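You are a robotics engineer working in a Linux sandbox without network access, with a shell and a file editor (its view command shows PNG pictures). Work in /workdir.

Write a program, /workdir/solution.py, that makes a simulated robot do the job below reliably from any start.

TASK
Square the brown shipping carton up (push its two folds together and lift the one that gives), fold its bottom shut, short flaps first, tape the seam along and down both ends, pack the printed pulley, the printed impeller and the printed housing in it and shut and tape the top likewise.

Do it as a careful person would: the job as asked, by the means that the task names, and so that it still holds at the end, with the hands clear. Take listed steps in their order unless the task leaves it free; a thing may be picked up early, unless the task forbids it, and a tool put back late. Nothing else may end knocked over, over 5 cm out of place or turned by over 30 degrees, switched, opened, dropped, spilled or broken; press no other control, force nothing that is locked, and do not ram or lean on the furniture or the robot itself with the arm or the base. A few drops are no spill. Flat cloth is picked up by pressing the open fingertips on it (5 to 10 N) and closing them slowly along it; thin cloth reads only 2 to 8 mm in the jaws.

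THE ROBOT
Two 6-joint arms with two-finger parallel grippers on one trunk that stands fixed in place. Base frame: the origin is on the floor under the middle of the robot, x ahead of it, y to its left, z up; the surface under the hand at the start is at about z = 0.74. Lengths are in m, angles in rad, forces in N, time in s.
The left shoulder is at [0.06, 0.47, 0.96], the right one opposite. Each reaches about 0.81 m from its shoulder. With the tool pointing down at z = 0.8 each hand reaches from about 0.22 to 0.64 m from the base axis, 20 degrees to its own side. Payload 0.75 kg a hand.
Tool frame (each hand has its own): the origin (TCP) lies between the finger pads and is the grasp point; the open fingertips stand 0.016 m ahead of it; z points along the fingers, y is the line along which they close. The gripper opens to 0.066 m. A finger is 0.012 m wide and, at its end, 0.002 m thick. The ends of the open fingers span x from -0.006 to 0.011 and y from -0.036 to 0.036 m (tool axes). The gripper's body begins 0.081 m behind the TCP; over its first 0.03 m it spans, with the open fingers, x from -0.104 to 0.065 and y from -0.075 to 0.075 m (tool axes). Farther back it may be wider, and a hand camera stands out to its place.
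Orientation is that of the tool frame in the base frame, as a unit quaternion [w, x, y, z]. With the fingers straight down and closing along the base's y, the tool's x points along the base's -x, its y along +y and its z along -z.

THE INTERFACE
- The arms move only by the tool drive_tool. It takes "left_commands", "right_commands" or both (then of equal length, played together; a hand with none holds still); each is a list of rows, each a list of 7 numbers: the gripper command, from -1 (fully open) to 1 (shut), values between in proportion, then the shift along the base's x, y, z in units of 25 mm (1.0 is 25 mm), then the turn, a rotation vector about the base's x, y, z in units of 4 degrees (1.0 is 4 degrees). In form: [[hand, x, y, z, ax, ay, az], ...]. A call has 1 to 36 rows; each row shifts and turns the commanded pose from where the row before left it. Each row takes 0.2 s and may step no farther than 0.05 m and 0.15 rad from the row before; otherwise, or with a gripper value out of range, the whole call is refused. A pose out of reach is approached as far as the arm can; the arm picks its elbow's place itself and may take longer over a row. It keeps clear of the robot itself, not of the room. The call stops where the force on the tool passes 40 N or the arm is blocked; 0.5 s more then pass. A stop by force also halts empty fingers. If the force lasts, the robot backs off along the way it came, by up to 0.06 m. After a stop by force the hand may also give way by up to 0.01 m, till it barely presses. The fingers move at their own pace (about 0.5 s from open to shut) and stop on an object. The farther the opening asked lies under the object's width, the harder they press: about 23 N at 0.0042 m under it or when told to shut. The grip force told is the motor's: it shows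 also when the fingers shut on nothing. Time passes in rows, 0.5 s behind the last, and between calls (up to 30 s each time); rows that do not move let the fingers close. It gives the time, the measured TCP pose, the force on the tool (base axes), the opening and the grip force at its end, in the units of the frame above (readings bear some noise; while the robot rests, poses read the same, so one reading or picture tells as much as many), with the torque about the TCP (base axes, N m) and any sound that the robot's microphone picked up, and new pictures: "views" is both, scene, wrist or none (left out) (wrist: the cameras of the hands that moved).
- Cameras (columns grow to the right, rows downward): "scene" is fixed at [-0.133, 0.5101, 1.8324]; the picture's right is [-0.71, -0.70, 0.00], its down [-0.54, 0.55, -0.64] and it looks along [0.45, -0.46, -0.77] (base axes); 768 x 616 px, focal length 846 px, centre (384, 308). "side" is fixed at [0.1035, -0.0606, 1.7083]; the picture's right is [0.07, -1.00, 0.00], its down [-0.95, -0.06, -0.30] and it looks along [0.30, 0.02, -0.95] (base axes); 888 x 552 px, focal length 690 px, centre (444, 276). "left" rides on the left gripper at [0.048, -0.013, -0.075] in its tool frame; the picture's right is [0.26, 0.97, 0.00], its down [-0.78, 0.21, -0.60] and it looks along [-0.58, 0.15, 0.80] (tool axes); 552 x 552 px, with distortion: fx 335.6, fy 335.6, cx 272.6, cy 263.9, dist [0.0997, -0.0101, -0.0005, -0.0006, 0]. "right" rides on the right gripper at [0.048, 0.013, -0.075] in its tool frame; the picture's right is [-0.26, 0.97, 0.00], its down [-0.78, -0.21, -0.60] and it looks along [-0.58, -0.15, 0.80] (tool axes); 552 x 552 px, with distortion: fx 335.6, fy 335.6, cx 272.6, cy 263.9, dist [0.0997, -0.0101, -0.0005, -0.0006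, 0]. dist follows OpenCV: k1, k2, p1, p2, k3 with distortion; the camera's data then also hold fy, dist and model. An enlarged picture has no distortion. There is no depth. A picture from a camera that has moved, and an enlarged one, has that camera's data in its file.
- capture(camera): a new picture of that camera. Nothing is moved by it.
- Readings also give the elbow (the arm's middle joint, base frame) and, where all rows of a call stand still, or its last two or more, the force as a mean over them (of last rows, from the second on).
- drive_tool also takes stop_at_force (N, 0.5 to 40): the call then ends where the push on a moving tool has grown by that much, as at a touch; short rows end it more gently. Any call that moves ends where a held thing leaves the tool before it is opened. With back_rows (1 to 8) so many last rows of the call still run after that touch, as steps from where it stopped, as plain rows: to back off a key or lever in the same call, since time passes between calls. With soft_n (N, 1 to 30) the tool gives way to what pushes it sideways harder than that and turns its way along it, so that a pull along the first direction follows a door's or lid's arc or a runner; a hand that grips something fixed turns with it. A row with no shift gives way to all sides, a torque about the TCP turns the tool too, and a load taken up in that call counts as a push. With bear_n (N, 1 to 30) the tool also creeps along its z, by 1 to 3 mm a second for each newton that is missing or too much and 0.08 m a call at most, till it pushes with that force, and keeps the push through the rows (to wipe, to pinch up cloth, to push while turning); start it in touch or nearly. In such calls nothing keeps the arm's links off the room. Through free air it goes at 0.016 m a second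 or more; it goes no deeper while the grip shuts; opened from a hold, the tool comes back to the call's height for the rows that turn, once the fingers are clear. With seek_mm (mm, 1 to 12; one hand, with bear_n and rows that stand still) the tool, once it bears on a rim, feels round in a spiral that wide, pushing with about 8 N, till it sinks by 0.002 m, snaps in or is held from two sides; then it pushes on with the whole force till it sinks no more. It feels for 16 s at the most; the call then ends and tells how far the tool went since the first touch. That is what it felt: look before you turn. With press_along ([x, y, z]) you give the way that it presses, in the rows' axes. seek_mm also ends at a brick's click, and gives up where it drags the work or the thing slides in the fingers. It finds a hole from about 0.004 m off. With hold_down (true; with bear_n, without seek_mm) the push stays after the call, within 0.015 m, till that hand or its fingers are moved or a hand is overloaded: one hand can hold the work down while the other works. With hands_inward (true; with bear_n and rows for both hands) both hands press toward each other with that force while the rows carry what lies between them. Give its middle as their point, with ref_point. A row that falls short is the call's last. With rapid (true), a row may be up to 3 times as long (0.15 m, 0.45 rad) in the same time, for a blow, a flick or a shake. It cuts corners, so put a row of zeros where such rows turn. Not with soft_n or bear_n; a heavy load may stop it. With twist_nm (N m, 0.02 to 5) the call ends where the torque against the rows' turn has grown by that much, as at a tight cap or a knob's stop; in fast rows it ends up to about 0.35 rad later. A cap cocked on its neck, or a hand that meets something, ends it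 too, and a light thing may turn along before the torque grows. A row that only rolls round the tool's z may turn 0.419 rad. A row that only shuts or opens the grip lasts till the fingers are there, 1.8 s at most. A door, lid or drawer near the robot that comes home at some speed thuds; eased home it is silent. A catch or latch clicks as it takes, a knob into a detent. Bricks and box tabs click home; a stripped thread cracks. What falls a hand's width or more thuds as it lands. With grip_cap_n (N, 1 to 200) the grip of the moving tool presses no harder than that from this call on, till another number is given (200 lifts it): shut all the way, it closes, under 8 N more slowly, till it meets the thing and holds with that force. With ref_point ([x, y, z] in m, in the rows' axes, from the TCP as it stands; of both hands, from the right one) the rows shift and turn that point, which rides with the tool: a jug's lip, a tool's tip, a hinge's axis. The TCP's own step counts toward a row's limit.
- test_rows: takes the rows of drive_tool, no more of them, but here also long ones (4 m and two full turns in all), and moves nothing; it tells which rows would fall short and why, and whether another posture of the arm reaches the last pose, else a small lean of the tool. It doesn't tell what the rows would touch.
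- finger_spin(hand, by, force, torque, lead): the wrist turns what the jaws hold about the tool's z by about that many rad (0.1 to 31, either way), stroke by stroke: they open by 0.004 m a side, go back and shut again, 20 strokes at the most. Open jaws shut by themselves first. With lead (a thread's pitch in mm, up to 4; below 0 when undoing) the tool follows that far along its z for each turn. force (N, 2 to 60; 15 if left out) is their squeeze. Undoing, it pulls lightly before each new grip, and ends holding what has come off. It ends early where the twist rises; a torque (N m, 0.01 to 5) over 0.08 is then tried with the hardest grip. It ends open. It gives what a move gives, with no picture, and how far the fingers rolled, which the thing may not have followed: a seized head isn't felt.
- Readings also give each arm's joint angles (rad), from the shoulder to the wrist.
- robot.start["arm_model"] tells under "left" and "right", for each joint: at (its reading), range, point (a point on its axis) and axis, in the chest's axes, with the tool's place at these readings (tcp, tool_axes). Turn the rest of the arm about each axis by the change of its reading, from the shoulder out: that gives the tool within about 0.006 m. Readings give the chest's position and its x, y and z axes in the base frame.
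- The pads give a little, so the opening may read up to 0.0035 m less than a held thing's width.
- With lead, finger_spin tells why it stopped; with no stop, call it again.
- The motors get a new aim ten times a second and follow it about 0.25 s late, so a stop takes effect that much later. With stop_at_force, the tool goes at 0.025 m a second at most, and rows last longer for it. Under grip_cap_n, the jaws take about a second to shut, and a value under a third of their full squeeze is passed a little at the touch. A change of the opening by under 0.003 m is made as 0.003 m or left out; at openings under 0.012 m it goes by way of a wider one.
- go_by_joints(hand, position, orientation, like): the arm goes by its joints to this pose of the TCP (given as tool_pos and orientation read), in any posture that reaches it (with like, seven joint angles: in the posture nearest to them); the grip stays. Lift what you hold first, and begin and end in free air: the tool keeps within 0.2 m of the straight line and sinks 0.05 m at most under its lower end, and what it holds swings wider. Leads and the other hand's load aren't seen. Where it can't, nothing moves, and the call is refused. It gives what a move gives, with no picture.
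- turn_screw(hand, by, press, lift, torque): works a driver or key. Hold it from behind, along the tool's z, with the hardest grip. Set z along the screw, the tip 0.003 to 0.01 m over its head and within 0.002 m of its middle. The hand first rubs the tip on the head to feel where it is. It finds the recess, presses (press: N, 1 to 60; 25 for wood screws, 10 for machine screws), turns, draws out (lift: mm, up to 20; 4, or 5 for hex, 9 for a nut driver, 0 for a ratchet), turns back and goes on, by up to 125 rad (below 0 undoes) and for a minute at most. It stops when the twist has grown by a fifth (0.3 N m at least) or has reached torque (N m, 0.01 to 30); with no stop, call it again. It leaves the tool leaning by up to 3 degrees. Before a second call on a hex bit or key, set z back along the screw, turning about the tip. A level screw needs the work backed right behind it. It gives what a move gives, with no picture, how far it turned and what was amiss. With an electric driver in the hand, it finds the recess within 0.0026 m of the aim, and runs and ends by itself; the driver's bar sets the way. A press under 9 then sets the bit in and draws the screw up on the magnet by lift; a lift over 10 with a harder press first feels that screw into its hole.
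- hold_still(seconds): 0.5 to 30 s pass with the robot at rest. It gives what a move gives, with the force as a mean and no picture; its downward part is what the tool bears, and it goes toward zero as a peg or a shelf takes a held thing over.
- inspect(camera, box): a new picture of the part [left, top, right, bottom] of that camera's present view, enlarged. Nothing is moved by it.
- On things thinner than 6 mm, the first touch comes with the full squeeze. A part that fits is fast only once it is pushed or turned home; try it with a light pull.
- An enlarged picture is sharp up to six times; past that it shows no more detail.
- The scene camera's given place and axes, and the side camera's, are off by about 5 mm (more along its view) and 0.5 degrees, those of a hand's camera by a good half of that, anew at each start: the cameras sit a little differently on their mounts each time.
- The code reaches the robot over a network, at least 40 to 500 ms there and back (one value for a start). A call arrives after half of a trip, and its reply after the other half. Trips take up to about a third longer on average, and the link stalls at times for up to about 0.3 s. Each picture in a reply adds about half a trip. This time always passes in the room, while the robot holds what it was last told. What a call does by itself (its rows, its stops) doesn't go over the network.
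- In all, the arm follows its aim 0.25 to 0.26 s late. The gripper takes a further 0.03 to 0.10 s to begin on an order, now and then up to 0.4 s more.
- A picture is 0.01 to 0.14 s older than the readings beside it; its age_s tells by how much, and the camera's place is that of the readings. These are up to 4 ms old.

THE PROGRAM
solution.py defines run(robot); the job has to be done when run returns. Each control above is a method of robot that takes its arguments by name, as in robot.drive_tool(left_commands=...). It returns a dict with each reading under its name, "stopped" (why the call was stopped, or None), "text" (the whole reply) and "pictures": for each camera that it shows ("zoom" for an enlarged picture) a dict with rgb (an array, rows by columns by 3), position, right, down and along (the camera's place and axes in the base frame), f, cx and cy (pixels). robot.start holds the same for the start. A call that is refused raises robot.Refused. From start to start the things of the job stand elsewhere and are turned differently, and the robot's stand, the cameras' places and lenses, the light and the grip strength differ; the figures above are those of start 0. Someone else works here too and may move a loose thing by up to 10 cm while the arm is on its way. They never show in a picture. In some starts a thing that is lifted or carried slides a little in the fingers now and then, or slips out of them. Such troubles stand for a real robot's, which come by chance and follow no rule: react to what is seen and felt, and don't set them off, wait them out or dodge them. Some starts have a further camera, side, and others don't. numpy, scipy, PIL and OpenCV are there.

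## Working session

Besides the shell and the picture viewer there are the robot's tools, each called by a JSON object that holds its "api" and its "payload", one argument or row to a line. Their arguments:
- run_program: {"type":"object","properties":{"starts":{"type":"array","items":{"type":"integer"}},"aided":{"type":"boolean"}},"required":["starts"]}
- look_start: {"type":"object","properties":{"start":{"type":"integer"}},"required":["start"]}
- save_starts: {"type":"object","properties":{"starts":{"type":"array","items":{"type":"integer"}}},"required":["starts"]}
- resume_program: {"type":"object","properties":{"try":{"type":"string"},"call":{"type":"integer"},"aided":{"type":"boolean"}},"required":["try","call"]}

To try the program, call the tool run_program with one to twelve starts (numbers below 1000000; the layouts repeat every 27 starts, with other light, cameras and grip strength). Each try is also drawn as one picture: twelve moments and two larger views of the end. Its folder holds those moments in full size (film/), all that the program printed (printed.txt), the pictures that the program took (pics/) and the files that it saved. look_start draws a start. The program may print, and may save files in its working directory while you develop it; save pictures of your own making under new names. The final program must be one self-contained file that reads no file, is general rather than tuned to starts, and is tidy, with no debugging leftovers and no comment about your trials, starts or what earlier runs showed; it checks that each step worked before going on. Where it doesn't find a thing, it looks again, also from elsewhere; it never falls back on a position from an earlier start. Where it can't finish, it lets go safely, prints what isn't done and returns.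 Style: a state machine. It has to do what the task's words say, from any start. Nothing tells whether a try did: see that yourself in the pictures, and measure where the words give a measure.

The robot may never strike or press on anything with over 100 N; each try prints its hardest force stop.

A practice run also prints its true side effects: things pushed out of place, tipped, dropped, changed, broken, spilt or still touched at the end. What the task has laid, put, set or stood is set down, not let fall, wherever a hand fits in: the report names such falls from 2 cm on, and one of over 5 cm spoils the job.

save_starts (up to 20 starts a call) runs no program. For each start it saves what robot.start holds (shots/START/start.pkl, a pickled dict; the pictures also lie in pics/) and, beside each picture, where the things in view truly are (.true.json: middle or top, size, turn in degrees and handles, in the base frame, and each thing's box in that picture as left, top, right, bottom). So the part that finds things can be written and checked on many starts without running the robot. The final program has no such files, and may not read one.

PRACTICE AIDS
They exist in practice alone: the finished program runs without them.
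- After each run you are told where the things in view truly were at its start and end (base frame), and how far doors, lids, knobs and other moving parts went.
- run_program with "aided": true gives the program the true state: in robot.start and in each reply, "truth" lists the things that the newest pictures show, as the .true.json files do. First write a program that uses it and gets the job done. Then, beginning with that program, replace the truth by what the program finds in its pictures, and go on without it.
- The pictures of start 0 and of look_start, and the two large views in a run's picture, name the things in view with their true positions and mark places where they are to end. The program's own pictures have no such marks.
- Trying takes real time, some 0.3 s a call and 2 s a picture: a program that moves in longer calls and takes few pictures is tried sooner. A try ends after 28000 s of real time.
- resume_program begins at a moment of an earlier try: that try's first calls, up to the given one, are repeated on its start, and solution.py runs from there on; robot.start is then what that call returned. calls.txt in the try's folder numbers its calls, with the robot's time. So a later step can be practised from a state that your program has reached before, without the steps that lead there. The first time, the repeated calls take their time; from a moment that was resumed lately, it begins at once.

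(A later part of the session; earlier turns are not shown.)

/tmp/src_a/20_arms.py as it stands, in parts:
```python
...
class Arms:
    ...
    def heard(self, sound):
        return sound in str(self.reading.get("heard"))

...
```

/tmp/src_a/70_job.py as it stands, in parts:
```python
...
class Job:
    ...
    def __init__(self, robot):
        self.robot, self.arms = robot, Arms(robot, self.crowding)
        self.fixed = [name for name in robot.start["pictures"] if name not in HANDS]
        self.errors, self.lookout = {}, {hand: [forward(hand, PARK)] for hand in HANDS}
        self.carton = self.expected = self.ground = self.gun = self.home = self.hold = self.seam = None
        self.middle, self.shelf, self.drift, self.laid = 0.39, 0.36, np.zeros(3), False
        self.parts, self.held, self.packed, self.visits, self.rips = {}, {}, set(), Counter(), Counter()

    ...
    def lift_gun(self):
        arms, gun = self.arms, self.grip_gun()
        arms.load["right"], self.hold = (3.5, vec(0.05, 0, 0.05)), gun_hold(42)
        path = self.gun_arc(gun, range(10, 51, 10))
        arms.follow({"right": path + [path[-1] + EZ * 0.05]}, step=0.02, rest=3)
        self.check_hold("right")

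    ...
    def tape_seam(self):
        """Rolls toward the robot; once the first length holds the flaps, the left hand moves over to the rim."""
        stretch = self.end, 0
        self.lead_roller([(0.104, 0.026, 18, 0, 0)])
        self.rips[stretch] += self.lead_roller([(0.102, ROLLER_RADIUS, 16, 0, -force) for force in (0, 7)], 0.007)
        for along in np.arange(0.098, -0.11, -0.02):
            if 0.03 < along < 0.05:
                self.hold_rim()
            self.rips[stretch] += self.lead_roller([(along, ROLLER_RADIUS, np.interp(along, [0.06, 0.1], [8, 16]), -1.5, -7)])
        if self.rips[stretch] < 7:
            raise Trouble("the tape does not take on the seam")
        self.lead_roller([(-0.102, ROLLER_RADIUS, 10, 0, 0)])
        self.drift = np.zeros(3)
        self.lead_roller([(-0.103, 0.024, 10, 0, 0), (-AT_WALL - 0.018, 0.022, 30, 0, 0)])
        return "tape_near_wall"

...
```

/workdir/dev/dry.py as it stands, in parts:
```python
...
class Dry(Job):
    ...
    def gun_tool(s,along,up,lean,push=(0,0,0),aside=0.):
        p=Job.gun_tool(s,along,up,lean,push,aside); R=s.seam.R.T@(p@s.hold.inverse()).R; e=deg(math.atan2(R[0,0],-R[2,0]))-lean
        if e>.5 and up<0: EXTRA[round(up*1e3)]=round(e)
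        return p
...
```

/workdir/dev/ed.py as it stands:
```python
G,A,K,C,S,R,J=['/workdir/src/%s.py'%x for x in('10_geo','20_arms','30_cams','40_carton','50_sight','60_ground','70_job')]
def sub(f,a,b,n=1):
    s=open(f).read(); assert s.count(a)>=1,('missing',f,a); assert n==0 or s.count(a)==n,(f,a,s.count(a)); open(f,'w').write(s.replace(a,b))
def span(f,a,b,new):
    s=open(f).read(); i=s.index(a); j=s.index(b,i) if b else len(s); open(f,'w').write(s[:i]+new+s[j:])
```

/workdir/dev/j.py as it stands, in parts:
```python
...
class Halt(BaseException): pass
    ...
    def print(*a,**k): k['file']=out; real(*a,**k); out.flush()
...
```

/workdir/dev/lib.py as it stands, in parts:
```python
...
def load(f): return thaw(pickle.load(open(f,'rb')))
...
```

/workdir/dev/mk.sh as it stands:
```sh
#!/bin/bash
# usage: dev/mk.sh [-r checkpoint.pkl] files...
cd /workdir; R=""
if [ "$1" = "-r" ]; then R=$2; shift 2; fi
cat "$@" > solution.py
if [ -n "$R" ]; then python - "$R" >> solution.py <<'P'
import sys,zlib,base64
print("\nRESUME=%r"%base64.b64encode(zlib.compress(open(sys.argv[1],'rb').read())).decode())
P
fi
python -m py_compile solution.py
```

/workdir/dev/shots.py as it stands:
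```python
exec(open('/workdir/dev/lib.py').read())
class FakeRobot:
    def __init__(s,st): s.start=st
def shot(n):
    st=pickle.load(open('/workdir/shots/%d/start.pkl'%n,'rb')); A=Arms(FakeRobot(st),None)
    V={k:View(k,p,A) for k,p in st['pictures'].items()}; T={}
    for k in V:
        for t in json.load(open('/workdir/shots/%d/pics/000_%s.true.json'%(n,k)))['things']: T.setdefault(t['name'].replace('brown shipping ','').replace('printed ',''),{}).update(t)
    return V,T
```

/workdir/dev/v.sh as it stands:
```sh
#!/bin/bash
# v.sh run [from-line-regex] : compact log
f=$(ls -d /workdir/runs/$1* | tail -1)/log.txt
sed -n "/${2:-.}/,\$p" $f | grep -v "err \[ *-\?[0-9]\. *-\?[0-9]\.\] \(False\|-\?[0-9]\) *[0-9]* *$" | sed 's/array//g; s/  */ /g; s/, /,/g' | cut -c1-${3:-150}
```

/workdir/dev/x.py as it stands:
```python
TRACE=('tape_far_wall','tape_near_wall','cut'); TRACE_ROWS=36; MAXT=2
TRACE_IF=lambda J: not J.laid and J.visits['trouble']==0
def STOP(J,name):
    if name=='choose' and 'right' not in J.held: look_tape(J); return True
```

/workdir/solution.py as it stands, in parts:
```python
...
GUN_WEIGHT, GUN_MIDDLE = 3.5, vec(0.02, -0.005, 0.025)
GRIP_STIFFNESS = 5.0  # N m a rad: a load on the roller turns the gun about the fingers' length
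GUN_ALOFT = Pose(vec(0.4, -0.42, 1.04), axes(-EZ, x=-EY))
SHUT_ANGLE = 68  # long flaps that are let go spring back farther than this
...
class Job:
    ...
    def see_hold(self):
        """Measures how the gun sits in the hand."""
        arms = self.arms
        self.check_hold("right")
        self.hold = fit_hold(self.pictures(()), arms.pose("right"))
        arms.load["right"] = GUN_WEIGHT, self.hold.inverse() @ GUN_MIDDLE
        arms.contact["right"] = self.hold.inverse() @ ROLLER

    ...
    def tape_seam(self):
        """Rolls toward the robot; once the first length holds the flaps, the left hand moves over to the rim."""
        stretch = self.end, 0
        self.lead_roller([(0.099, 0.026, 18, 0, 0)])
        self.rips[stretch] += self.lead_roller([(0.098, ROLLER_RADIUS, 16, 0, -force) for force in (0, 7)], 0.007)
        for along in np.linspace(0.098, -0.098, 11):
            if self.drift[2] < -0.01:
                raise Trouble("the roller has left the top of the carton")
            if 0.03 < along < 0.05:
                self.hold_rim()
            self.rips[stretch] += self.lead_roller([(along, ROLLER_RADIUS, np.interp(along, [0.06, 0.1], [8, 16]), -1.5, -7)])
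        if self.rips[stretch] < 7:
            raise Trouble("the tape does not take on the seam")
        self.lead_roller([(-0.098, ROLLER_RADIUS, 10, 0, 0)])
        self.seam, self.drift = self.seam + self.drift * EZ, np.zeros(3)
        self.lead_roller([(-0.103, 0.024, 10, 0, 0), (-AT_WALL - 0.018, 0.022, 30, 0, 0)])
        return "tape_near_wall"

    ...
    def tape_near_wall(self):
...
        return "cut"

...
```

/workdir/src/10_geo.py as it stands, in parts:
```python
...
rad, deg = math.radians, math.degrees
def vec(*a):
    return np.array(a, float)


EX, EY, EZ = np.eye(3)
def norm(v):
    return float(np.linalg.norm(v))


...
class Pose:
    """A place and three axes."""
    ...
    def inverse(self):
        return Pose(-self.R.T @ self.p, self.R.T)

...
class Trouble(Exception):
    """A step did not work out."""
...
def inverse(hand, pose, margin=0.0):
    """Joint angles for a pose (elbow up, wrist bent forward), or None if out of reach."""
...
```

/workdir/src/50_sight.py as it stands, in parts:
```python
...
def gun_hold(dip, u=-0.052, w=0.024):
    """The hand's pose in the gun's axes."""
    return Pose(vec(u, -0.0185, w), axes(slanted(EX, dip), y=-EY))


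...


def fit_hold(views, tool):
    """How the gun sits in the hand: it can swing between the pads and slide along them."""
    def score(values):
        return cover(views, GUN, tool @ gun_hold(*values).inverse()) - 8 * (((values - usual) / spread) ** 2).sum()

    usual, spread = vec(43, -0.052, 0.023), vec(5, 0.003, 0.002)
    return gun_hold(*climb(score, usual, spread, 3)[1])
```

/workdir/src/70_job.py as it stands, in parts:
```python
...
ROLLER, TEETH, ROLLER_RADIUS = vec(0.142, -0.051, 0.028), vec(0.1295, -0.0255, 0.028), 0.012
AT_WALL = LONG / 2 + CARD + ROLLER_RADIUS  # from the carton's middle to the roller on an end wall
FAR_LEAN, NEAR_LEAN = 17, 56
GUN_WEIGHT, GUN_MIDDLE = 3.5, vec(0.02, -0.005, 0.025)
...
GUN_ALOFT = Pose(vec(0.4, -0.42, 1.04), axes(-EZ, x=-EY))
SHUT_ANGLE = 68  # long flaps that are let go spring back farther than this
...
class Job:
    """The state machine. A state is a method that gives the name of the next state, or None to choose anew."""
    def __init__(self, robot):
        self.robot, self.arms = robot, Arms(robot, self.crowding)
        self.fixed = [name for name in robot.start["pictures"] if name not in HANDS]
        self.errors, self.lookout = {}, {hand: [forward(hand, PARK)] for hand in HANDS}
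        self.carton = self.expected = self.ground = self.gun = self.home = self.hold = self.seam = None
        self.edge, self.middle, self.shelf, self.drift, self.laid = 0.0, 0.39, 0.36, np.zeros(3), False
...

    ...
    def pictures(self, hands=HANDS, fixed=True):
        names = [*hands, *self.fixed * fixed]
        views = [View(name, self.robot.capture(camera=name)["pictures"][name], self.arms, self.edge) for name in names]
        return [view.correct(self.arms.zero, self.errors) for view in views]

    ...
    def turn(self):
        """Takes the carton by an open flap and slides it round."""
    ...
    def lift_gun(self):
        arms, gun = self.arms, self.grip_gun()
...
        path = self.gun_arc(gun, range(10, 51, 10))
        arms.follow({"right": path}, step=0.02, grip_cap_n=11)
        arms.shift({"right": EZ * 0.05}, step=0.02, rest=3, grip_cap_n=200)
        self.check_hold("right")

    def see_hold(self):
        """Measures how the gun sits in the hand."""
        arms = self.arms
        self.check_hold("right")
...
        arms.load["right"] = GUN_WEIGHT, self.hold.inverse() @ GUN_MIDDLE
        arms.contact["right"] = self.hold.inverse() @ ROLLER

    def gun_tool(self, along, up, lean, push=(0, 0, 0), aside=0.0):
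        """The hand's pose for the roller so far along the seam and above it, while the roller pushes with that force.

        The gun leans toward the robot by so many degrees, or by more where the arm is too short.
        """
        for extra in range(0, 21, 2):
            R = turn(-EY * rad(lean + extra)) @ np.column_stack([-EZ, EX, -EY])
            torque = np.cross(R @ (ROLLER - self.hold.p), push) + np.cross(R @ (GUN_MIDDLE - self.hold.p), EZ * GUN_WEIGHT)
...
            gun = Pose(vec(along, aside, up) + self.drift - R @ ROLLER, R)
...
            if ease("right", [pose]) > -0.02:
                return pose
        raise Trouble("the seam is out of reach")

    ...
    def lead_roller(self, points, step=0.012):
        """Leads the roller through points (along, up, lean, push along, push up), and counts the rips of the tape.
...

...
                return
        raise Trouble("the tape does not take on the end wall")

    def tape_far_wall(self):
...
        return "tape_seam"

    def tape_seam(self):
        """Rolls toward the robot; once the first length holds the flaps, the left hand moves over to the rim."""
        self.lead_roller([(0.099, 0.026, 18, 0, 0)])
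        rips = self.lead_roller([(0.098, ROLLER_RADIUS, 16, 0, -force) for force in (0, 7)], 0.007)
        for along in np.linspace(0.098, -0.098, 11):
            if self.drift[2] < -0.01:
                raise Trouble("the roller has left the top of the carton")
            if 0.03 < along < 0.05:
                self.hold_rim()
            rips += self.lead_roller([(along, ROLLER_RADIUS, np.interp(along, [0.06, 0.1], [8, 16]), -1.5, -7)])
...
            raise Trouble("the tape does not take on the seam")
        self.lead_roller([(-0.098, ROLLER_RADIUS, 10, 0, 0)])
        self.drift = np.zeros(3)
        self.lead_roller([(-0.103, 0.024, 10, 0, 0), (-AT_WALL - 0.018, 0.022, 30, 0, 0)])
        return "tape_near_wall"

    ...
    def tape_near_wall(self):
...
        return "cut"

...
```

{"api": "resume_program", "payload": {
  "try": "055_start123",
  "call": 312,
  "aided": true
}}

```text
start 123: the program ran to its end; ended at 712 s after 89 calls; force stops 0; side effects: none; picture: runs/059_start123/film.png
truly, at the start (base frame, m): brown shipping carton middle [0.37, -0.095, 0.742], turned -90.0 degrees; printed pulley middle [0.282, 0.121, 0.755], turned -2.0 degrees; brown shipping carton inside top [0.325, -0.095, 0.818], turned -90.0 degrees; printed impeller middle [0.585, 0.117, 0.754], turned 124.0 degrees; printed housing middle [0.429, 0.256, 0.757], turned -140.0 degrees; brown shipping carton back wall middle [0.37, -0.245, 0.751], turned to 178.0 degrees (shut 90.0, open 0.0); brown shipping carton right wall middle [0.37, -0.28, 0.744], turned to 2.0 degrees (shut 90.0, open 0.0); brown shipping carton back bottom flap middle [0.281, -0.245, 0.751], turned to 0.0 degrees (shut 90.0, open 0.0); brown shipping carton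 back top flap middle [0.459, -0.245, 0.751], turned to 0.0 degrees (shut 90.0, open 0.0); brown shipping carton right bottom flap middle [0.285, -0.28, 0.744], turned to -0.0 degrees (shut 90.0, open 0.0); brown shipping carton right top flap middle [0.455, -0.28, 0.744], turned to -0.0 degrees (shut 90.0, open 0.0); brown shipping carton left wall middle [0.37, -0.06, 0.748], turned to 2.0 degrees (shut 90.0, open 0.0); brown shipping carton front bottom flap middle [0.281, -0.095, 0.742], turned to 0.0 degrees (shut 90.0, open 0.0); brown shipping carton front top flap middle [0.459, -0.095, 0.742], turned to 0.0 degrees (shut 90.0, open 0.0); brown shipping carton left bottom flap middle [0.285, -0.06, 0.748], turned to 0.0 degrees (shut 90.0, open 0.0); brown shipping carton left top flap middle [0.455, -0.06, 0.748], turned to 0.0 degrees (shut 90.0, open 0.0)
truly, at the end (base frame, m): brown shipping carton middle [0.365, 0.043, 0.866], turned -175.0 degrees; printed pulley middle [0.249, 0.347, 0.755], turned 43.0 degrees; brown shipping carton inside top [0.371, -0.033, 0.911], turned -175.0 degrees; printed impeller middle [0.312, 0.437, 0.754], turned 64.0 degrees; printed housing middle [0.343, 0.345, 0.757], turned -74.0 degrees; brown shipping carton right bottom flap middle [0.295, -0.041, 0.912], turned to 92.4 degrees (shut 90.0, open 0.0); brown shipping carton right wall middle [0.257, -0.042, 0.866], turned to 87.9 degrees (shut 90.0, open 0.0); brown shipping carton back bottom flap middle [0.368, -0.072, 0.917], turned to 90.3 degrees (shut 90.0, open 0.0); brown shipping carton front bottom flap middle [0.368, 0.005, 0.917], turned to 90.3 degrees (shut 90.0, open 0.0); brown shipping carton right top flap middle [0.257, -0.042, 0.782], turned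 to 0.0 degrees (shut 90.0, open 0.0); brown shipping carton back wall middle [0.371, -0.11, 0.866], turned to 92.1 degrees (shut 90.0, open 0.0); brown shipping carton left bottom flap middle [0.441, -0.027, 0.912], turned to 91.5 degrees (shut 90.0, open 0.0); brown shipping carton back top flap middle [0.372, -0.111, 0.778], turned to -0.4 degrees (shut 90.0, open 0.0); brown shipping carton front top flap middle [0.365, 0.042, 0.778], turned to 2.0 degrees (shut 90.0, open 0.0); brown shipping carton left wall middle [0.48, -0.025, 0.866], turned to 87.9 degrees (shut 90.0, open 0.0); red scrap tray middle [0.49, 0.38, 0.754], turned -90.0 degrees
truly, parts that move: brown shipping carton back wall turns from 90 (shut) to 0 (open) degrees: 178 at the start, 92.1 to 178 on the way, 92.1 at the end; brown shipping carton right wall turns from 90 (shut) to 0 (open) degrees: 2 at the start, 2 to 87.9 on the way, 87.9 at the end; brown shipping carton back bottom flap turns from 90 (shut) to 0 (open) degrees: 0 at the start, 0 to 90.4 on the way, 90.3 at the end; brown shipping carton back top flap turns from 90 (shut) to 0 (open) degrees: 0 at the start, -2.7 to 0 on the way, -0.4 at the end; brown shipping carton right bottom flap turns from 90 (shut) to 0 (open) degrees: -0 at the start, -0 to 92.4 on the way, 92.4 at the end; brown shipping carton right top flap turns from 90 (shut) to 0 (open) degrees: -0 at the start, -0 to -0 on the way, 0 at the end; brown shipping carton left wall turns from 90 (shut) to 0 (open) degrees: 2 at the start, 2 to 87.9 on the way, 87.9 at the end; brown shipping carton front bottom flap turns from 90 (shut) to 0 (open) degrees: 0 at the start, 0 to 90.4 on the way, 90.3 at the end
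END choose #401 t=710 troubles 1
```

```bash
cd /workdir; dev/v.sh 059 . 190 | sed 's/sq8[0-9] f\[9[0-9],9[0-9],9[0-9],9[0-9]\]//; s/\[ /[/g; s/l\[.*P\[[-0-9 ]*\] r/r/'; ls runs/059*/tape*
```

```text
>tape_far_wall #312 t=574
 #313 r[507 -33 876] m[-2 1 0] P[0 0 0] BOT(362,-37) y2  GUN l9 t92 y18 [502 -17 858] g21.8 
 #315 r[483 -34 871] m[3 0 -6] P[-2 0 0] BOT(362,-38) y1  GUN l7 t93 y20 [485 -27 851] g22.1 
 #317 r[473 -33 877] m[-2 0 -3] P[-3 0 0] BOT(362,-37) y1  GUN l8 t93 y18 [485 -26 858] g22.7 rip
 #319 r[465 -27 884] m[-5 3 -6] P[-3 0 0] BOT(362,-37) y2  GUN l10 t93 y15 [485 -24 862] g23.4 
 #321 r[465 -31 893] m[-6 2 -6] P[-3 0 0] BOT(362,-37) y2  GUN l12 t93 y12 [484 -27 872] g23.0 rip
 #323 r[465 -31 902] m[-7 3 -6] P[-3 0 0] BOT(362,-37) y2  GUN l15 t93 y11 [487 -28 881] g23.0 
 #325 r[465 -30 908] m[-7 4 -7] P[-3 0 0] BOT(362,-37) y2  GUN l17 t93 y10 [486 -26 888] g23.0 rip
 #327 r[499 -38 951] m[3 1 -3] P[0 0 2] BOT(362,-36) y2  GUN l26 t90 y7 [498 -24 930] g21.8 
>tape_seam #328 t=591
>tape_near_wall #348 t=626
 #349 r[226 -39 919] m[4 2 3] P[0 0 0] BOT(362,-34) y1  GUN l58 t87 y2 [226 -35 897] g21.8 
 #351 r[241 -35 929] m[-3 7 10] P[2 0 0] BOT(362,-34) y2  GUN l60 t85 y3 [239 -30 903] g21.8 
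 #353 r[242 -33 930] m[-6 13 13] P[3 0 0] BOT(362,-34) y2  GUN l60 t85 y3 [239 -31 903] g21.8 
 #355 r[244 -35 934] m[-6 15 19] P[3 0 0] BOT(362,-34) y2  GUN l61 t85 y4 [240 -32 903] g22.1 
 #357 r[246 -37 935] m[-6 17 22] P[4 0 0] BOT(362,-34) y2  GUN l61 t85 y4 [239 -34 903] g22.4 
 #359 r[250 -41 939] m[-3 17 24] P[5 0 0] BOT(363,-34) y2  GUN l62 t85 y2 [240 -47 905] g22.7 
 #361 r[252 -42 942] m[-3 16 25] P[6 0 0] BOT(363,-34) y2  GUN l61 t84 y2 [241 -45 905] g23.0 
 #363 r[255 -42 946] m[-2 15 26] P[6 0 0] BOT(362,-34) y2  GUN l62 t83 y2 [241 -45 905] g23.0 
 #365 r[255 -35 946] m[-3 22 33] P[7 0 0] BOT(363,-34) y2  GUN l64 t83 y0 [242 -46 905] g23.4 
 #367 r[251 -29 939] m[-7 28 37] P[7 0 0] BOT(363,-33) y2  GUN l67 t84 y-1 [242 -49 905] g23.0 
 #369 r[246 -26 929] m[-12 31 37] P[7 0 0] BOT(364,-33) y2  GUN l70 t83 y-1 [243 -46 906] g22.4 
 #371 r[246 -25 918] m[-14 31 35] P[7 0 0] BOT(368,-31) y4  GUN l74 t81 y-2 [248 -48 906] g21.8 
tape_near_wall: the tape does not take on the end wall
>return_gun #381 t=664
 gun #391 (([427.,-487.]),6.9) | true ([0.429,-0.484,0.769],8.0,0)
HALT
END #401 t=710 cpu=112
runs/059_start123/tape_401.png
```

```bash
cd /workdir && export OMP_NUM_THREADS=1 && cat > /tmp/e7.py <<'E'
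exec(open('/workdir/dev/ed.py').read())
sub(J,'''GRIP_STIFFNESS = 5.0  # N m a rad: a load on the roller turns the gun about the fingers' length
''','''GRIP_FIRM, GRIP_STIFFNESS = 0.22, 3.7  # beyond this torque the gun turns about the fingers' length, by N m a rad
''')
sub(J,'''            gun = Pose(vec(along, aside, up) + self.drift - R @ ROLLER, R)
            pose = self.seam @ gun @ self.hold @ Pose(np.zeros(3), turn(EZ * torque[1] / GRIP_STIFFNESS))
''','''            twist = (torque[1] - np.clip(torque[1], -GRIP_FIRM, GRIP_FIRM)) / GRIP_STIFFNESS
            gun = Pose(vec(along, aside, up) + self.drift - R @ ROLLER, R)
            pose = self.seam @ gun @ self.hold @ Pose(np.zeros(3), turn(EZ * twist))
''')
sub(J,'self.seam, self.drift = self.seam + self.drift * EZ, np.zeros(3)','self.drift = np.zeros(3)')
span(J,'    def tape_wall(','    def tape_seam(','''    def tape_wall(self, side, strokes):
        """Rolls over an end wall in strokes of points (up, lean), more firmly until tape has been heard all the way."""
        wall, clear, rips = side * AT_WALL, side * (AT_WALL + 0.012), 0
        for push, enough in ((3.7, 3), (4.7, 2), (5.7, 2)):
            for points in strokes:
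                self.lead_roller([(clear, *points[0], 0, 0)])
                rips += sum(self.lead_roller([(wall, *point, -push * side, 0)], 0.007) for point in points)
                self.lead_roller([(wall, *points[-1], 0, 0), (clear, *points[-1], 0, 0)])
            if rips >= enough:
                return
        raise Trouble("the tape does not take on the end wall")

    def tape_far_wall(self):
        self.tape_wall(1, [list(zip(np.linspace(-0.052, -0.008, 7), np.linspace(8, 15, 7)))])
        self.lead_roller([(AT_WALL + 0.01, 0.026, 24, 0, 0)])
        return "tape_seam"

''')
sub(J,"self.tape_wall(-1, [(up, NEAR_LEAN) for up in (-0.012, -0.022, -0.032, -0.042, -0.052)])",
 "strokes = np.linspace(-0.023, -0.009, 3), np.linspace(-0.025, -0.053, 5)\n        self.tape_wall(-1, [[(up, NEAR_LEAN) for up in ups] for ups in strokes])")
sub(J,'''        self.hold = fit_hold(self.pictures(()), arms.pose("right"))
''','''        seen = fit_hold(self.pictures(()), arms.pose("right"))
        self.hold = SEATED if norm(seen.inverse() @ ROLLER - SEATED.inverse() @ ROLLER) < 0.016 else seen
''')
sub(J,'arms.load["right"], self.hold = (3.5, vec(0.05, 0, 0.05)), gun_hold(42)','arms.load["right"], self.hold = (GUN_WEIGHT, SEATED.inverse() @ GUN_MIDDLE), SEATED')
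sub(S,'def fit_hold(','SEATED = gun_hold(42, -0.052, 0.022)  # the end of the handle rests against the hand\n\n\ndef fit_hold(')
sub(J,'''        stretch = self.end, 0
        self.lead_roller([(0.099, 0.026, 18, 0, 0)])
        self.rips[stretch] += self''','''        self.lead_roller([(0.099, 0.026, 18, 0, 0)])
        rips = self''')
sub(J,"            self.rips[stretch] += self.lead_roller([(along,","            rips += self.lead_roller([(along,")
sub(J,"        if self.rips[stretch] < 7:","        if rips < 8:")
sub(J,"self.parts, self.held, self.packed, self.visits, self.rips = {}, {}, set(), Counter(), Counter()","self.parts, self.held, self.packed, self.visits = {}, {}, set(), Counter()")
E
python /tmp/e7.py; python - <<'E'
exec(open('/workdir/dev/lib.py').read())
d=load('/workdir/runs/055_start123/hold_311.pkl'); seen=d['result']; tool=d['args'][0]; t=d['TR']['blue tape gun']
print(norm(seen.inverse() @ ROLLER - SEATED.inverse() @ ROLLER))
for h in (seen,SEATED):
    g=tool@h.inverse(); print(((g@vec(-.093,-.0185,.029)-t['handles'][0])*1e3).round(),((g@vec(0,0,.029)-t['centre'])*1e3).round(),deg(math.acos(g.R[2,2])))
E
grep -n "def cut" -A26 src/70_job.py
```

```text
0.011082417943395022
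[-2.  0.  2.] [-1. -6.  2.] 87.56608513526449
[-3. -0.  3.] [-1. -2.  3.] 90.31957219309939
846:    def cut(self):
847-        """Tilts the gun until its teeth part the tape."""
848-        arms = self.arms
849-        flush = self.gun_tool(-AT_WALL, -0.052, 39)
850-        teeth = flush @ self.hold.inverse() @ TEETH
851-        for lean in range(51, 20, -5):
852-            arms.move({"right": flush.about(teeth, self.seam.R[:, 1] * rad(39 - lean))}, twist=0.05,
853-                      push={"right": self.seam.R @ vec(4, 0, -2)})
854-            if arms.heard("snap"):
855-                break
856-        else:
857-            raise Trouble("the tape does not part")
858-        self.laid = True
859-        arms.press({"right": np.zeros(3)})
860-        arms.shift({"right": self.seam.R @ vec(-0.02, 0, 0.01)}, step=0.01)
861-        arms.shift({"right": EZ * 0.09}, step=0.025)
862-        arms.press({"left": np.zeros(3)})
863-        arms.shift({"left": vec(0, 0.04, 0.08)})
864-        self.withdraw(["left"])
865-        arms.shift({"right": vec(0.08, -0.15, 0)})
866-        return "return_gun"
867-
868-    def return_gun(self):
869-        """Lays the gun back where it lay: roller first, then the handle swings down."""
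870-        arms = self.arms
871-        if "right" not in self.held:
872-            self.lift_gun()
```

```bash
cd /workdir && export OMP_NUM_THREADS=1 && cat > /tmp/e8.py <<'E'
exec(open('/workdir/dev/ed.py').read())
span(J,'''        flush = self.gun_tool(-AT_WALL, -0.052, 39)''','''            if arms.heard("snap"):''','''        for lean, push in zip(range(48, 19, -4), np.linspace(3, 6, 8)):
            teeth = (TEETH - ROLLER) @ vec(math.sin(rad(lean)), math.cos(rad(lean)), 0)
            self.lead_roller([(-AT_WALL - max(teeth - ROLLER_RADIUS, 0), -0.056, lean, push, 0)])
''')
E
python /tmp/e8.py; python dev/dry.py 9; cat >> dev/x.py <<'E'
_ts=Job.tape_far_wall
def _t(J): J.hold=SEATED; J.arms.contact['right']=SEATED.inverse()@ROLLER; return _ts(J)
Job.tape_far_wall=_t
E
dev/mk.sh -r runs/055_start123/ck_312_tape_far_wall.pkl src/*.py dev/j.py dev/x.py
```

```text
-- 9 The carton is packed and taped shut.
extra lean {-23: 5, -16: 5, -9: 5, -25: 5, -32: 5, -39: 5, -46: 5, -53: 5, -56: 5} t=869 mid 0.375 shelf 0.34 edge 0.19 depth 0.55 clear lay .. pack pack pack ..
   tape_far_wall2 {'ground': 0.007}
   tape_seam2 {'q5': 0.259}
   tape_near_wall2 {'ground': 0.011}
```

{"api": "resume_program", "payload": {
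  "try": "055_start123",
  "call": 312,
  "aided": true
}}

```text
start 123: the program ran to its end; ended at 763 s after 142 calls; force stops 0; side effects: none; picture: runs/060_start123/film.png
truly, at the start (base frame, m): brown shipping carton middle [0.37, -0.095, 0.742], turned -90.0 degrees; printed pulley middle [0.282, 0.121, 0.755], turned -2.0 degrees; brown shipping carton inside top [0.325, -0.095, 0.818], turned -90.0 degrees; printed impeller middle [0.585, 0.117, 0.754], turned 124.0 degrees; printed housing middle [0.429, 0.256, 0.757], turned -140.0 degrees; brown shipping carton back wall middle [0.37, -0.245, 0.751], turned to 178.0 degrees (shut 90.0, open 0.0); brown shipping carton right wall middle [0.37, -0.28, 0.744], turned to 2.0 degrees (shut 90.0, open 0.0); brown shipping carton back bottom flap middle [0.281, -0.245, 0.751], turned to 0.0 degrees (shut 90.0, open 0.0); brown shipping carton back top flap middle [0.459, -0.245, 0.751], turned to 0.0 degrees (shut 90.0, open 0.0); brown shipping carton right bottom flap middle [0.285, -0.28, 0.744], turned to -0.0 degrees (shut 90.0, open 0.0); brown shipping carton right top flap middle [0.455, -0.28, 0.744], turned to -0.0 degrees (shut 90.0, open 0.0); brown shipping carton left wall middle [0.37, -0.06, 0.748], turned to 2.0 degrees (shut 90.0, open 0.0); brown shipping carton front bottom flap middle [0.281, -0.095, 0.742], turned to 0.0 degrees (shut 90.0, open 0.0); brown shipping carton front top flap middle [0.459, -0.095, 0.742], turned to 0.0 degrees (shut 90.0, open 0.0); brown shipping carton left bottom flap middle [0.285, -0.06, 0.748], turned to 0.0 degrees (shut 90.0, open 0.0); brown shipping carton left top flap middle [0.455, -0.06, 0.748], turned to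 0.0 degrees (shut 90.0, open 0.0)
truly, at the end (base frame, m): brown shipping carton middle [0.402, 0.024, 0.866], turned -158.0 degrees; printed pulley middle [0.249, 0.347, 0.755], turned 43.0 degrees; brown shipping carton inside top [0.431, -0.048, 0.911], turned -158.0 degrees; printed impeller middle [0.312, 0.437, 0.754], turned 64.0 degrees; printed housing middle [0.343, 0.345, 0.757], turned -74.0 degrees; brown shipping carton right wall middle [0.324, -0.09, 0.866], turned to 87.8 degrees (shut 90.0, open 0.0); brown shipping carton right bottom flap middle [0.36, -0.077, 0.912], turned to 92.2 degrees (shut 90.0, open 0.0); brown shipping carton front bottom flap middle [0.417, -0.012, 0.917], turned to 90.3 degrees (shut 90.0, open 0.0); brown shipping carton right top flap middle [0.324, -0.09, 0.782], turned to 0.0 degrees (shut 90.0, open 0.0); brown shipping carton back bottom flap middle [0.44, -0.086, 0.917], turned to 89.6 degrees (shut 90.0, open 0.0); brown shipping carton left bottom flap middle [0.496, -0.02, 0.912], turned to 91.4 degrees (shut 90.0, open 0.0); brown shipping carton back wall middle [0.454, -0.121, 0.866], turned to 92.2 degrees (shut 90.0, open 0.0); brown shipping carton front top flap middle [0.403, 0.023, 0.778], turned to 1.3 degrees (shut 90.0, open 0.0); brown shipping carton left wall middle [0.532, -0.007, 0.866], turned to 87.8 degrees (shut 90.0, open 0.0); red scrap tray middle [0.49, 0.38, 0.754], turned -90.0 degrees; brown shipping carton back top flap middle [0.454, -0.121, 0.778], turned to -0.1 degrees (shut 90.0, open 0.0)
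truly, parts that move: brown shipping carton back wall turns from 90 (shut) to 0 (open) degrees: 178 at the start, 92.2 to 178 on the way, 92.2 at the end; brown shipping carton right wall turns from 90 (shut) to 0 (open) degrees: 2 at the start, 2 to 87.8 on the way, 87.8 at the end; brown shipping carton back bottom flap turns from 90 (shut) to 0 (open) degrees: 0 at the start, 0 to 90.3 on the way, 89.6 at the end; brown shipping carton back top flap turns from 90 (shut) to 0 (open) degrees: 0 at the start, -1.6 to 0 on the way, -0.1 at the end; brown shipping carton right bottom flap turns from 90 (shut) to 0 (open) degrees: -0 at the start, -0 to 92.4 on the way, 92.2 at the end; brown shipping carton right top flap turns from 90 (shut) to 0 (open) degrees: -0 at the start, -0 to -0 on the way, 0 at the end; brown shipping carton left wall turns from 90 (shut) to 0 (open) degrees: 2 at the start, 2 to 87.8 on the way, 87.8 at the end; brown shipping carton front bottom flap turns from 90 (shut) to 0 (open) degrees: 0 at the start, 0 to 90.5 on the way, 90.3 at the end
END choose #454 t=761 troubles 1
```

```bash
cd /workdir; dev/v.sh 060 . 190 | sed 's/sq8[0-9] f\[9[0-9],9[0-9],9[0-9],9[0-9]\]//; s/\[ /[/g; s/l\[.*P\[[-0-9 ]*\] r/r/'; ls runs/060*/tape*
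```

```text
>tape_far_wall #312 t=574
 #313 r[498 -32 867] m[-2 2 0] P[0 0 0] BOT(362,-37) y2  GUN l7 t90 y0 [493 -28 849] g21.8 
 #315 r[466 -29 862] m[-8 3 -6] P[-4 0 0] BOT(362,-37) y2  GUN l8 t90 y1 [485 -35 841] g23.0 
 #317 r[466 -31 872] m[-7 3 -7] P[-4 0 0] BOT(362,-37) y2  GUN l9 t90 y-1 [486 -38 851] g23.0 
 #319 r[466 -31 883] m[-7 3 -5] P[-4 0 0] BOT(362,-37) y2  GUN l10 t90 y0 [486 -38 861] g23.0 rip
 #321 r[466 -32 889] m[-6 4 -5] P[-4 0 0] BOT(362,-37) y2  GUN l12 t90 y0 [485 -38 867] g23.0 rip
 #323 r[465 -32 894] m[-8 4 -8] P[-4 0 0] BOT(362,-37) y2  GUN l12 t90 y0 [484 -38 874] g23.0 
 #325 r[465 -31 903] m[-8 4 -7] P[-4 0 0] BOT(362,-37) y2  GUN l13 t90 y1 [485 -38 882] g23.0 
 #327 r[464 -31 910] m[-9 5 -7] P[-4 0 0] BOT(362,-37) y2  GUN l15 t90 y1 [486 -37 891] g23.0 rip
 #329 r[497 -36 918] m[-3 3 -1] P[0 0 0] BOT(362,-38) y1  GUN l14 t89 y0 [495 -34 895] g21.8 
 #331 r[500 -38 941] m[0 1 -8] P[0 0 0] BOT(362,-38) y1  GUN l23 t89 y0 [497 -36 918] g21.8 
>tape_seam #332 t=595
>tape_near_wall #353 t=630
 #354 r[224 -39 901] m[2 2 4] P[0 0 0] BOT(362,-36) y2  GUN l57 t88 y1 [226 -44 879] g21.8 
 #356 r[250 -41 916] m[2 3 7] P[4 0 0] BOT(362,-36) y2  GUN l55 t87 y-3 [234 -55 875] g23.4 
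 #358 r[249 -40 920] m[0 6 8] P[4 0 0] BOT(362,-36) y2  GUN l55 t87 y-3 [234 -57 878] g23.4 
 #360 r[249 -43 924] m[1 5 6] P[4 0 0] BOT(362,-36) y2  GUN l55 t87 y-3 [235 -61 882] g23.4 
 #362 r[228 -43 910] m[3 3 5] P[0 0 0] BOT(362,-36) y2  GUN l49 t92 y-3 [210 -64 868] g23.0 
 #364 r[224 -44 893] m[2 2 3] P[0 0 0] BOT(362,-36) y2  GUN l49 t91 y-3 [208 -66 851] g23.0 
 #366 r[249 -42 913] m[2 4 8] P[4 0 0] BOT(362,-36) y2  GUN l55 t87 y-3 [234 -57 871] g23.4 
 #368 r[249 -40 904] m[0 7 9] P[4 0 0] BOT(362,-36) y2  GUN l55 t87 y-3 [234 -57 861] g23.4 
 #370 r[249 -42 894] m[0 6 7] P[4 0 0] BOT(362,-36) y2  GUN l55 t87 y-3 [235 -60 852] g23.4 
 #372 r[249 -44 887] m[0 5 6] P[4 0 0] BOT(362,-36) y2  GUN l55 t87 y-3 [235 -61 845] g23.4 
 #374 r[249 -43 882] m[1 5 8] P[4 0 0] BOT(362,-35) y2  GUN l55 t87 y-3 [235 -61 839] g23.4 
 #376 r[228 -42 866] m[4 5 7] P[0 0 0] BOT(362,-35) y2  GUN l50 t92 y-3 [212 -64 825] g23.0 
 #378 r[226 -42 896] m[3 4 6] P[0 0 0] BOT(362,-35) y2  GUN l49 t92 y-3 [209 -64 855] g23.0 
 #380 r[251 -41 917] m[2 6 8] P[5 0 0] BOT(363,-35) y2  GUN l55 t87 y-3 [234 -60 871] g24.3 
 #382 r[252 -39 924] m[0 9 10] P[5 0 0] BOT(363,-35) y2  GUN l55 t87 y-3 [234 -57 878] g24.3 
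 #384 r[253 -42 931] m[1 8 11] P[5 0 0] BOT(363,-35) y2  GUN l55 t87 y-3 [235 -61 884] g24.3 
 #386 r[227 -45 906] m[2 3 5] P[0 0 0] BOT(363,-35) y2  GUN l50 t92 y-3 [211 -67 864] g23.0 
 #388 r[226 -43 890] m[3 3 2] P[0 0 0] BOT(363,-35) y2  GUN l50 t92 y-3 [210 -67 848] g23.0 
 #390 r[251 -42 914] m[1 5 5] P[5 0 0] BOT(363,-35) y2  GUN l55 t87 y-3 [234 -57 868] g24.0 
 #392 r[251 -40 910] m[0 7 8] P[5 0 0] BOT(362,-35) y2  GUN l55 t87 y-3 [234 -59 862] g24.3 
 #394 r[251 -42 900] m[0 7 8] P[5 0 0] BOT(362,-35) y2  GUN l56 t87 y-3 [236 -61 853] g24.3 
 #396 r[251 -42 893] m[0 7 8] P[5 0 0] BOT(363,-35) y2  GUN l56 t87 y-3 [236 -62 845] g24.3 
 #398 r[251 -43 885] m[0 7 8] P[5 0 0] BOT(363,-35) y2  GUN l56 t87 y-3 [236 -62 838] g24.3 
 #400 r[225 -45 863] m[1 3 4] P[0 0 0] BOT(363,-34) y2  GUN l50 t92 y-3 [211 -68 820] g23.0 
 #402 r[225 -42 895] m[1 3 4] P[0 0 0] BOT(363,-34) y2  GUN l50 t93 y-2 [210 -63 853] g23.0 
 #404 r[254 -40 922] m[0 7 8] P[6 0 0] BOT(363,-35) y2  GUN l56 t88 y-4 [236 -62 872] g25.0 
 #406 r[255 -41 927] m[0 8 8] P[6 0 0] BOT(363,-35) y2  GUN l56 t88 y-4 [236 -64 876] g25.3 
 #408 r[255 -42 936] m[1 7 10] P[6 0 0] BOT(363,-35) y2  GUN l55 t89 y-5 [235 -67 883] g25.6 
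 #410 r[226 -45 906] m[2 3 4] P[0 0 0] BOT(363,-35) y2  GUN l50 t93 y-1 [212 -62 863] g23.0 
 #412 r[223 -41 892] m[-1 5 4] P[0 0 0] BOT(363,-35) y2  GUN l50 t93 y-1 [212 -58 849] g22.7 
 #414 r[252 -40 921] m[-3 8 8] P[6 0 0] BOT(363,-35) y2  GUN l56 t87 y-2 [235 -57 870] g25.0 
 #416 r[253 -41 912] m[-2 9 9] P[6 0 0] BOT(363,-35) y2  GUN l56 t88 y-3 [236 -61 861] g25.0 
 #418 r[253 -42 904] m[-2 8 9] P[6 0 0] BOT(364,-34) y2  GUN l56 t88 y-3 [236 -63 852] g25.0 
 #420 r[254 -45 897] m[-1 6 9] P[6 0 0] BOT(364,-34) y2  GUN l56 t88 y-3 [237 -62 845] g25.0 
 #422 r[254 -42 889] m[-1 8 9] P[6 0 0] BOT(364,-34) y2  GUN l56 t88 y-2 [236 -62 837] g25.0 
 #424 r[227 -45 861] m[2 3 4] P[0 0 0] BOT(364,-34) y3  GUN l50 t93 y0 [215 -60 818] g23.0 
tape_near_wall: the tape does not take on the end wall
>return_gun #434 t=721
 gun #444 (([438.,-487.]),6.9) | true ([0.439,-0.484,0.769],8.0,0)
HALT
END #454 t=761 cpu=112
runs/060_start123/tape_454.png
```

```bash
cd /workdir && cat > dev/x.py <<'E'
TRACE=('tape_far_wall','tape_near_wall','cut'); TRACE_ROWS=36; MAXT=1
TRACE_IF=lambda J: not J.laid and J.visits['trouble']==0 and norm(J.arms.push['right'])>0
def STOP(J,name):
    if name=='return_gun': return True
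def _t(J):
    J.seam=J.seam+EY*.015
    J.lead_roller([(-AT_WALL-.012,-.022,56,0,0)])
    for up in (-.022,-.016,-.010,-.004,.002):
        J.lead_roller([(-AT_WALL,up,56,3.7,0)],.007)
    J.lead_roller([(-AT_WALL,.002,56,0,0),(-AT_WALL-.012,.002,56,0,0),(-AT_WALL-.012,-.016,56,0,0)])
    for up in (-.016,-.024,-.032,-.04,-.048):
        J.lead_roller([(-AT_WALL,up,56,3.7,0)],.007)
    return 'cut'
Job.tape_near_wall=_t
E
dev/mk.sh -r runs/060_start123/ck_353_tape_near_wall.pkl src/*.py dev/j.py dev/x.py
```

```text
(no output)
```

{"api": "resume_program", "payload": {
  "try": "060_start123",
  "call": 353,
  "aided": true
}}

```text
start 123: the program ran to its end; ended at 673 s after 35 calls; force stops 0; side effects: order gun is still touched; picture: runs/061_start123/film.png
truly, at the start (base frame, m): brown shipping carton middle [0.37, -0.095, 0.742], turned -90.0 degrees; printed pulley middle [0.282, 0.121, 0.755], turned -2.0 degrees; brown shipping carton inside top [0.325, -0.095, 0.818], turned -90.0 degrees; printed impeller middle [0.585, 0.117, 0.754], turned 124.0 degrees; printed housing middle [0.429, 0.256, 0.757], turned -140.0 degrees; brown shipping carton back wall middle [0.37, -0.245, 0.751], turned to 178.0 degrees (shut 90.0, open 0.0); brown shipping carton right wall middle [0.37, -0.28, 0.744], turned to 2.0 degrees (shut 90.0, open 0.0); brown shipping carton back bottom flap middle [0.281, -0.245, 0.751], turned to 0.0 degrees (shut 90.0, open 0.0); brown shipping carton back top flap middle [0.459, -0.245, 0.751], turned to 0.0 degrees (shut 90.0, open 0.0); brown shipping carton right bottom flap middle [0.285, -0.28, 0.744], turned to -0.0 degrees (shut 90.0, open 0.0); brown shipping carton right top flap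 middle [0.455, -0.28, 0.744], turned to -0.0 degrees (shut 90.0, open 0.0); brown shipping carton left wall middle [0.37, -0.06, 0.748], turned to 2.0 degrees (shut 90.0, open 0.0); brown shipping carton front bottom flap middle [0.281, -0.095, 0.742], turned to 0.0 degrees (shut 90.0, open 0.0); brown shipping carton front top flap middle [0.459, -0.095, 0.742], turned to 0.0 degrees (shut 90.0, open 0.0); brown shipping carton left bottom flap middle [0.285, -0.06, 0.748], turned to 0.0 degrees (shut 90.0, open 0.0); brown shipping carton left top flap middle [0.455, -0.06, 0.748], turned to 0.0 degrees (shut 90.0, open 0.0)
truly, at the end (base frame, m): brown shipping carton middle [0.363, 0.039, 0.866], turned -178.0 degrees; printed pulley middle [0.249, 0.347, 0.755], turned 43.0 degrees; brown shipping carton inside top [0.366, -0.037, 0.911], turned -178.0 degrees; printed impeller middle [0.312, 0.437, 0.754], turned 64.0 degrees; printed housing middle [0.343, 0.345, 0.757], turned -74.0 degrees; blue tape gun middle [0.249, -0.191, 1.092], turned -5.0 degrees; brown shipping carton right bottom flap middle [0.289, -0.041, 0.912], turned to 92.3 degrees (shut 90.0, open 0.0); brown shipping carton front bottom flap middle [0.364, 0.001, 0.917], turned to 90.3 degrees (shut 90.0, open 0.0); brown shipping carton back bottom flap middle [0.361, -0.076, 0.917], turned to 90.0 degrees (shut 90.0, open 0.0); brown shipping carton right wall middle [0.251, -0.041, 0.866], turned to 87.6 degrees (shut 90.0, open 0.0); brown shipping carton back wall middle [0.362, -0.114, 0.866], turned to 92.4 degrees (shut 90.0, open 0.0); brown shipping carton left bottom flap middle [0.436, -0.034, 0.912], turned to 91.7 degrees (shut 90.0, open 0.0); brown shipping carton left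 wall middle [0.474, -0.034, 0.866], turned to 87.6 degrees (shut 90.0, open 0.0); brown shipping carton right top flap middle [0.251, -0.041, 0.782], turned to 0.0 degrees (shut 90.0, open 0.0); red scrap tray middle [0.49, 0.38, 0.754], turned -90.0 degrees; brown shipping carton back top flap middle [0.362, -0.115, 0.778], turned to -0.8 degrees (shut 90.0, open 0.0)
truly, parts that move: brown shipping carton back wall turns from 90 (shut) to 0 (open) degrees: 178 at the start, 92.4 to 178 on the way, 92.4 at the end; brown shipping carton right wall turns from 90 (shut) to 0 (open) degrees: 2 at the start, 2 to 87.6 on the way, 87.6 at the end; brown shipping carton back bottom flap turns from 90 (shut) to 0 (open) degrees: 0 at the start, 0 to 90.3 on the way, 90 at the end; brown shipping carton back top flap turns from 90 (shut) to 0 (open) degrees: 0 at the start, -1.6 to 0 on the way, -0.8 at the end; brown shipping carton right bottom flap turns from 90 (shut) to 0 (open) degrees: -0 at the start, -0 to 92.4 on the way, 92.3 at the end; brown shipping carton right top flap turns from 90 (shut) to 0 (open) degrees: -0 at the start, -0 to -0 on the way, 0 at the end; brown shipping carton left wall turns from 90 (shut) to 0 (open) degrees: 2 at the start, 2 to 87.6 on the way, 87.6 at the end; brown shipping carton front bottom flap turns from 90 (shut) to 0 (open) degrees: 0 at the start, 0 to 90.5 on the way, 90.3 at the end
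END return_gun #388 t=673 troubles 0
```

```bash
cd /workdir; dev/v.sh 061 . 190 | sed 's/sq8[0-9] f\[9[0-9],9[0-9],9[0-9],9[0-9]\]//; s/\[ /[/g; s/l\[.*P\[[-0-9 ]*\] r/r/'
```

```text
>tape_near_wall #353 t=630
 #355 r[250 -25 918] m[2 4 8] P[4 0 0] BOT(362,-36) y2  GUN l55 t87 y-3 [234 -40 876] g23.4 rip
 #357 r[249 -26 919] m[0 5 6] P[4 0 0] BOT(362,-36) y2  GUN l55 t87 y-3 [234 -42 877] g23.4 
 #359 r[251 -29 925] m[2 4 7] P[4 0 0] BOT(362,-36) y2  GUN l55 t87 y-3 [235 -45 882] g23.7 rip
 #361 r[251 -27 933] m[3 5 9] P[4 0 0] BOT(362,-36) y2  GUN l55 t87 y-3 [235 -44 890] g23.7 
 #363 r[251 -28 937] m[3 5 9] P[4 0 0] BOT(362,-36) y2  GUN l55 t87 y-3 [234 -46 894] g23.7 
 #366 r[250 -28 919] m[3 3 6] P[4 0 0] BOT(362,-36) y2  GUN l55 t87 y-3 [235 -44 875] g23.4 rip
 #368 r[251 -27 912] m[3 4 8] P[4 0 0] BOT(362,-36) y2  GUN l55 t87 y-3 [235 -45 867] g23.7 
 #370 r[251 -27 903] m[2 5 8] P[4 0 0] BOT(362,-35) y2  GUN l55 t87 y-3 [236 -44 859] g23.7 rip
 #372 r[251 -28 894] m[2 4 8] P[4 0 0] BOT(362,-35) y2  GUN l55 t87 y-3 [236 -46 850] g23.7 
 #374 r[251 -28 885] m[3 4 7] P[4 0 0] BOT(362,-35) y2  GUN l55 t87 y-3 [236 -46 841] g23.7 
>cut #375 t=654
 #376 r[254 -26 877] m[6 5 10] P[3 0 0] BOT(362,-35) y2  GUN l46 t87 y-4 [234 -46 835] g23.7 
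 #378 r[256 -25 876] m[4 7 9] P[3 0 0] BOT(362,-35) y2  GUN l44 t86 y-4 [235 -43 834] g23.7 
 #380 r[259 -26 876] m[3 7 9] P[4 0 0] BOT(363,-35) y2  GUN l40 t85 y-6 [235 -47 835] g24.0 snap
>return_gun #388 t=673
HALT
END #388 t=673 cpu=110
```

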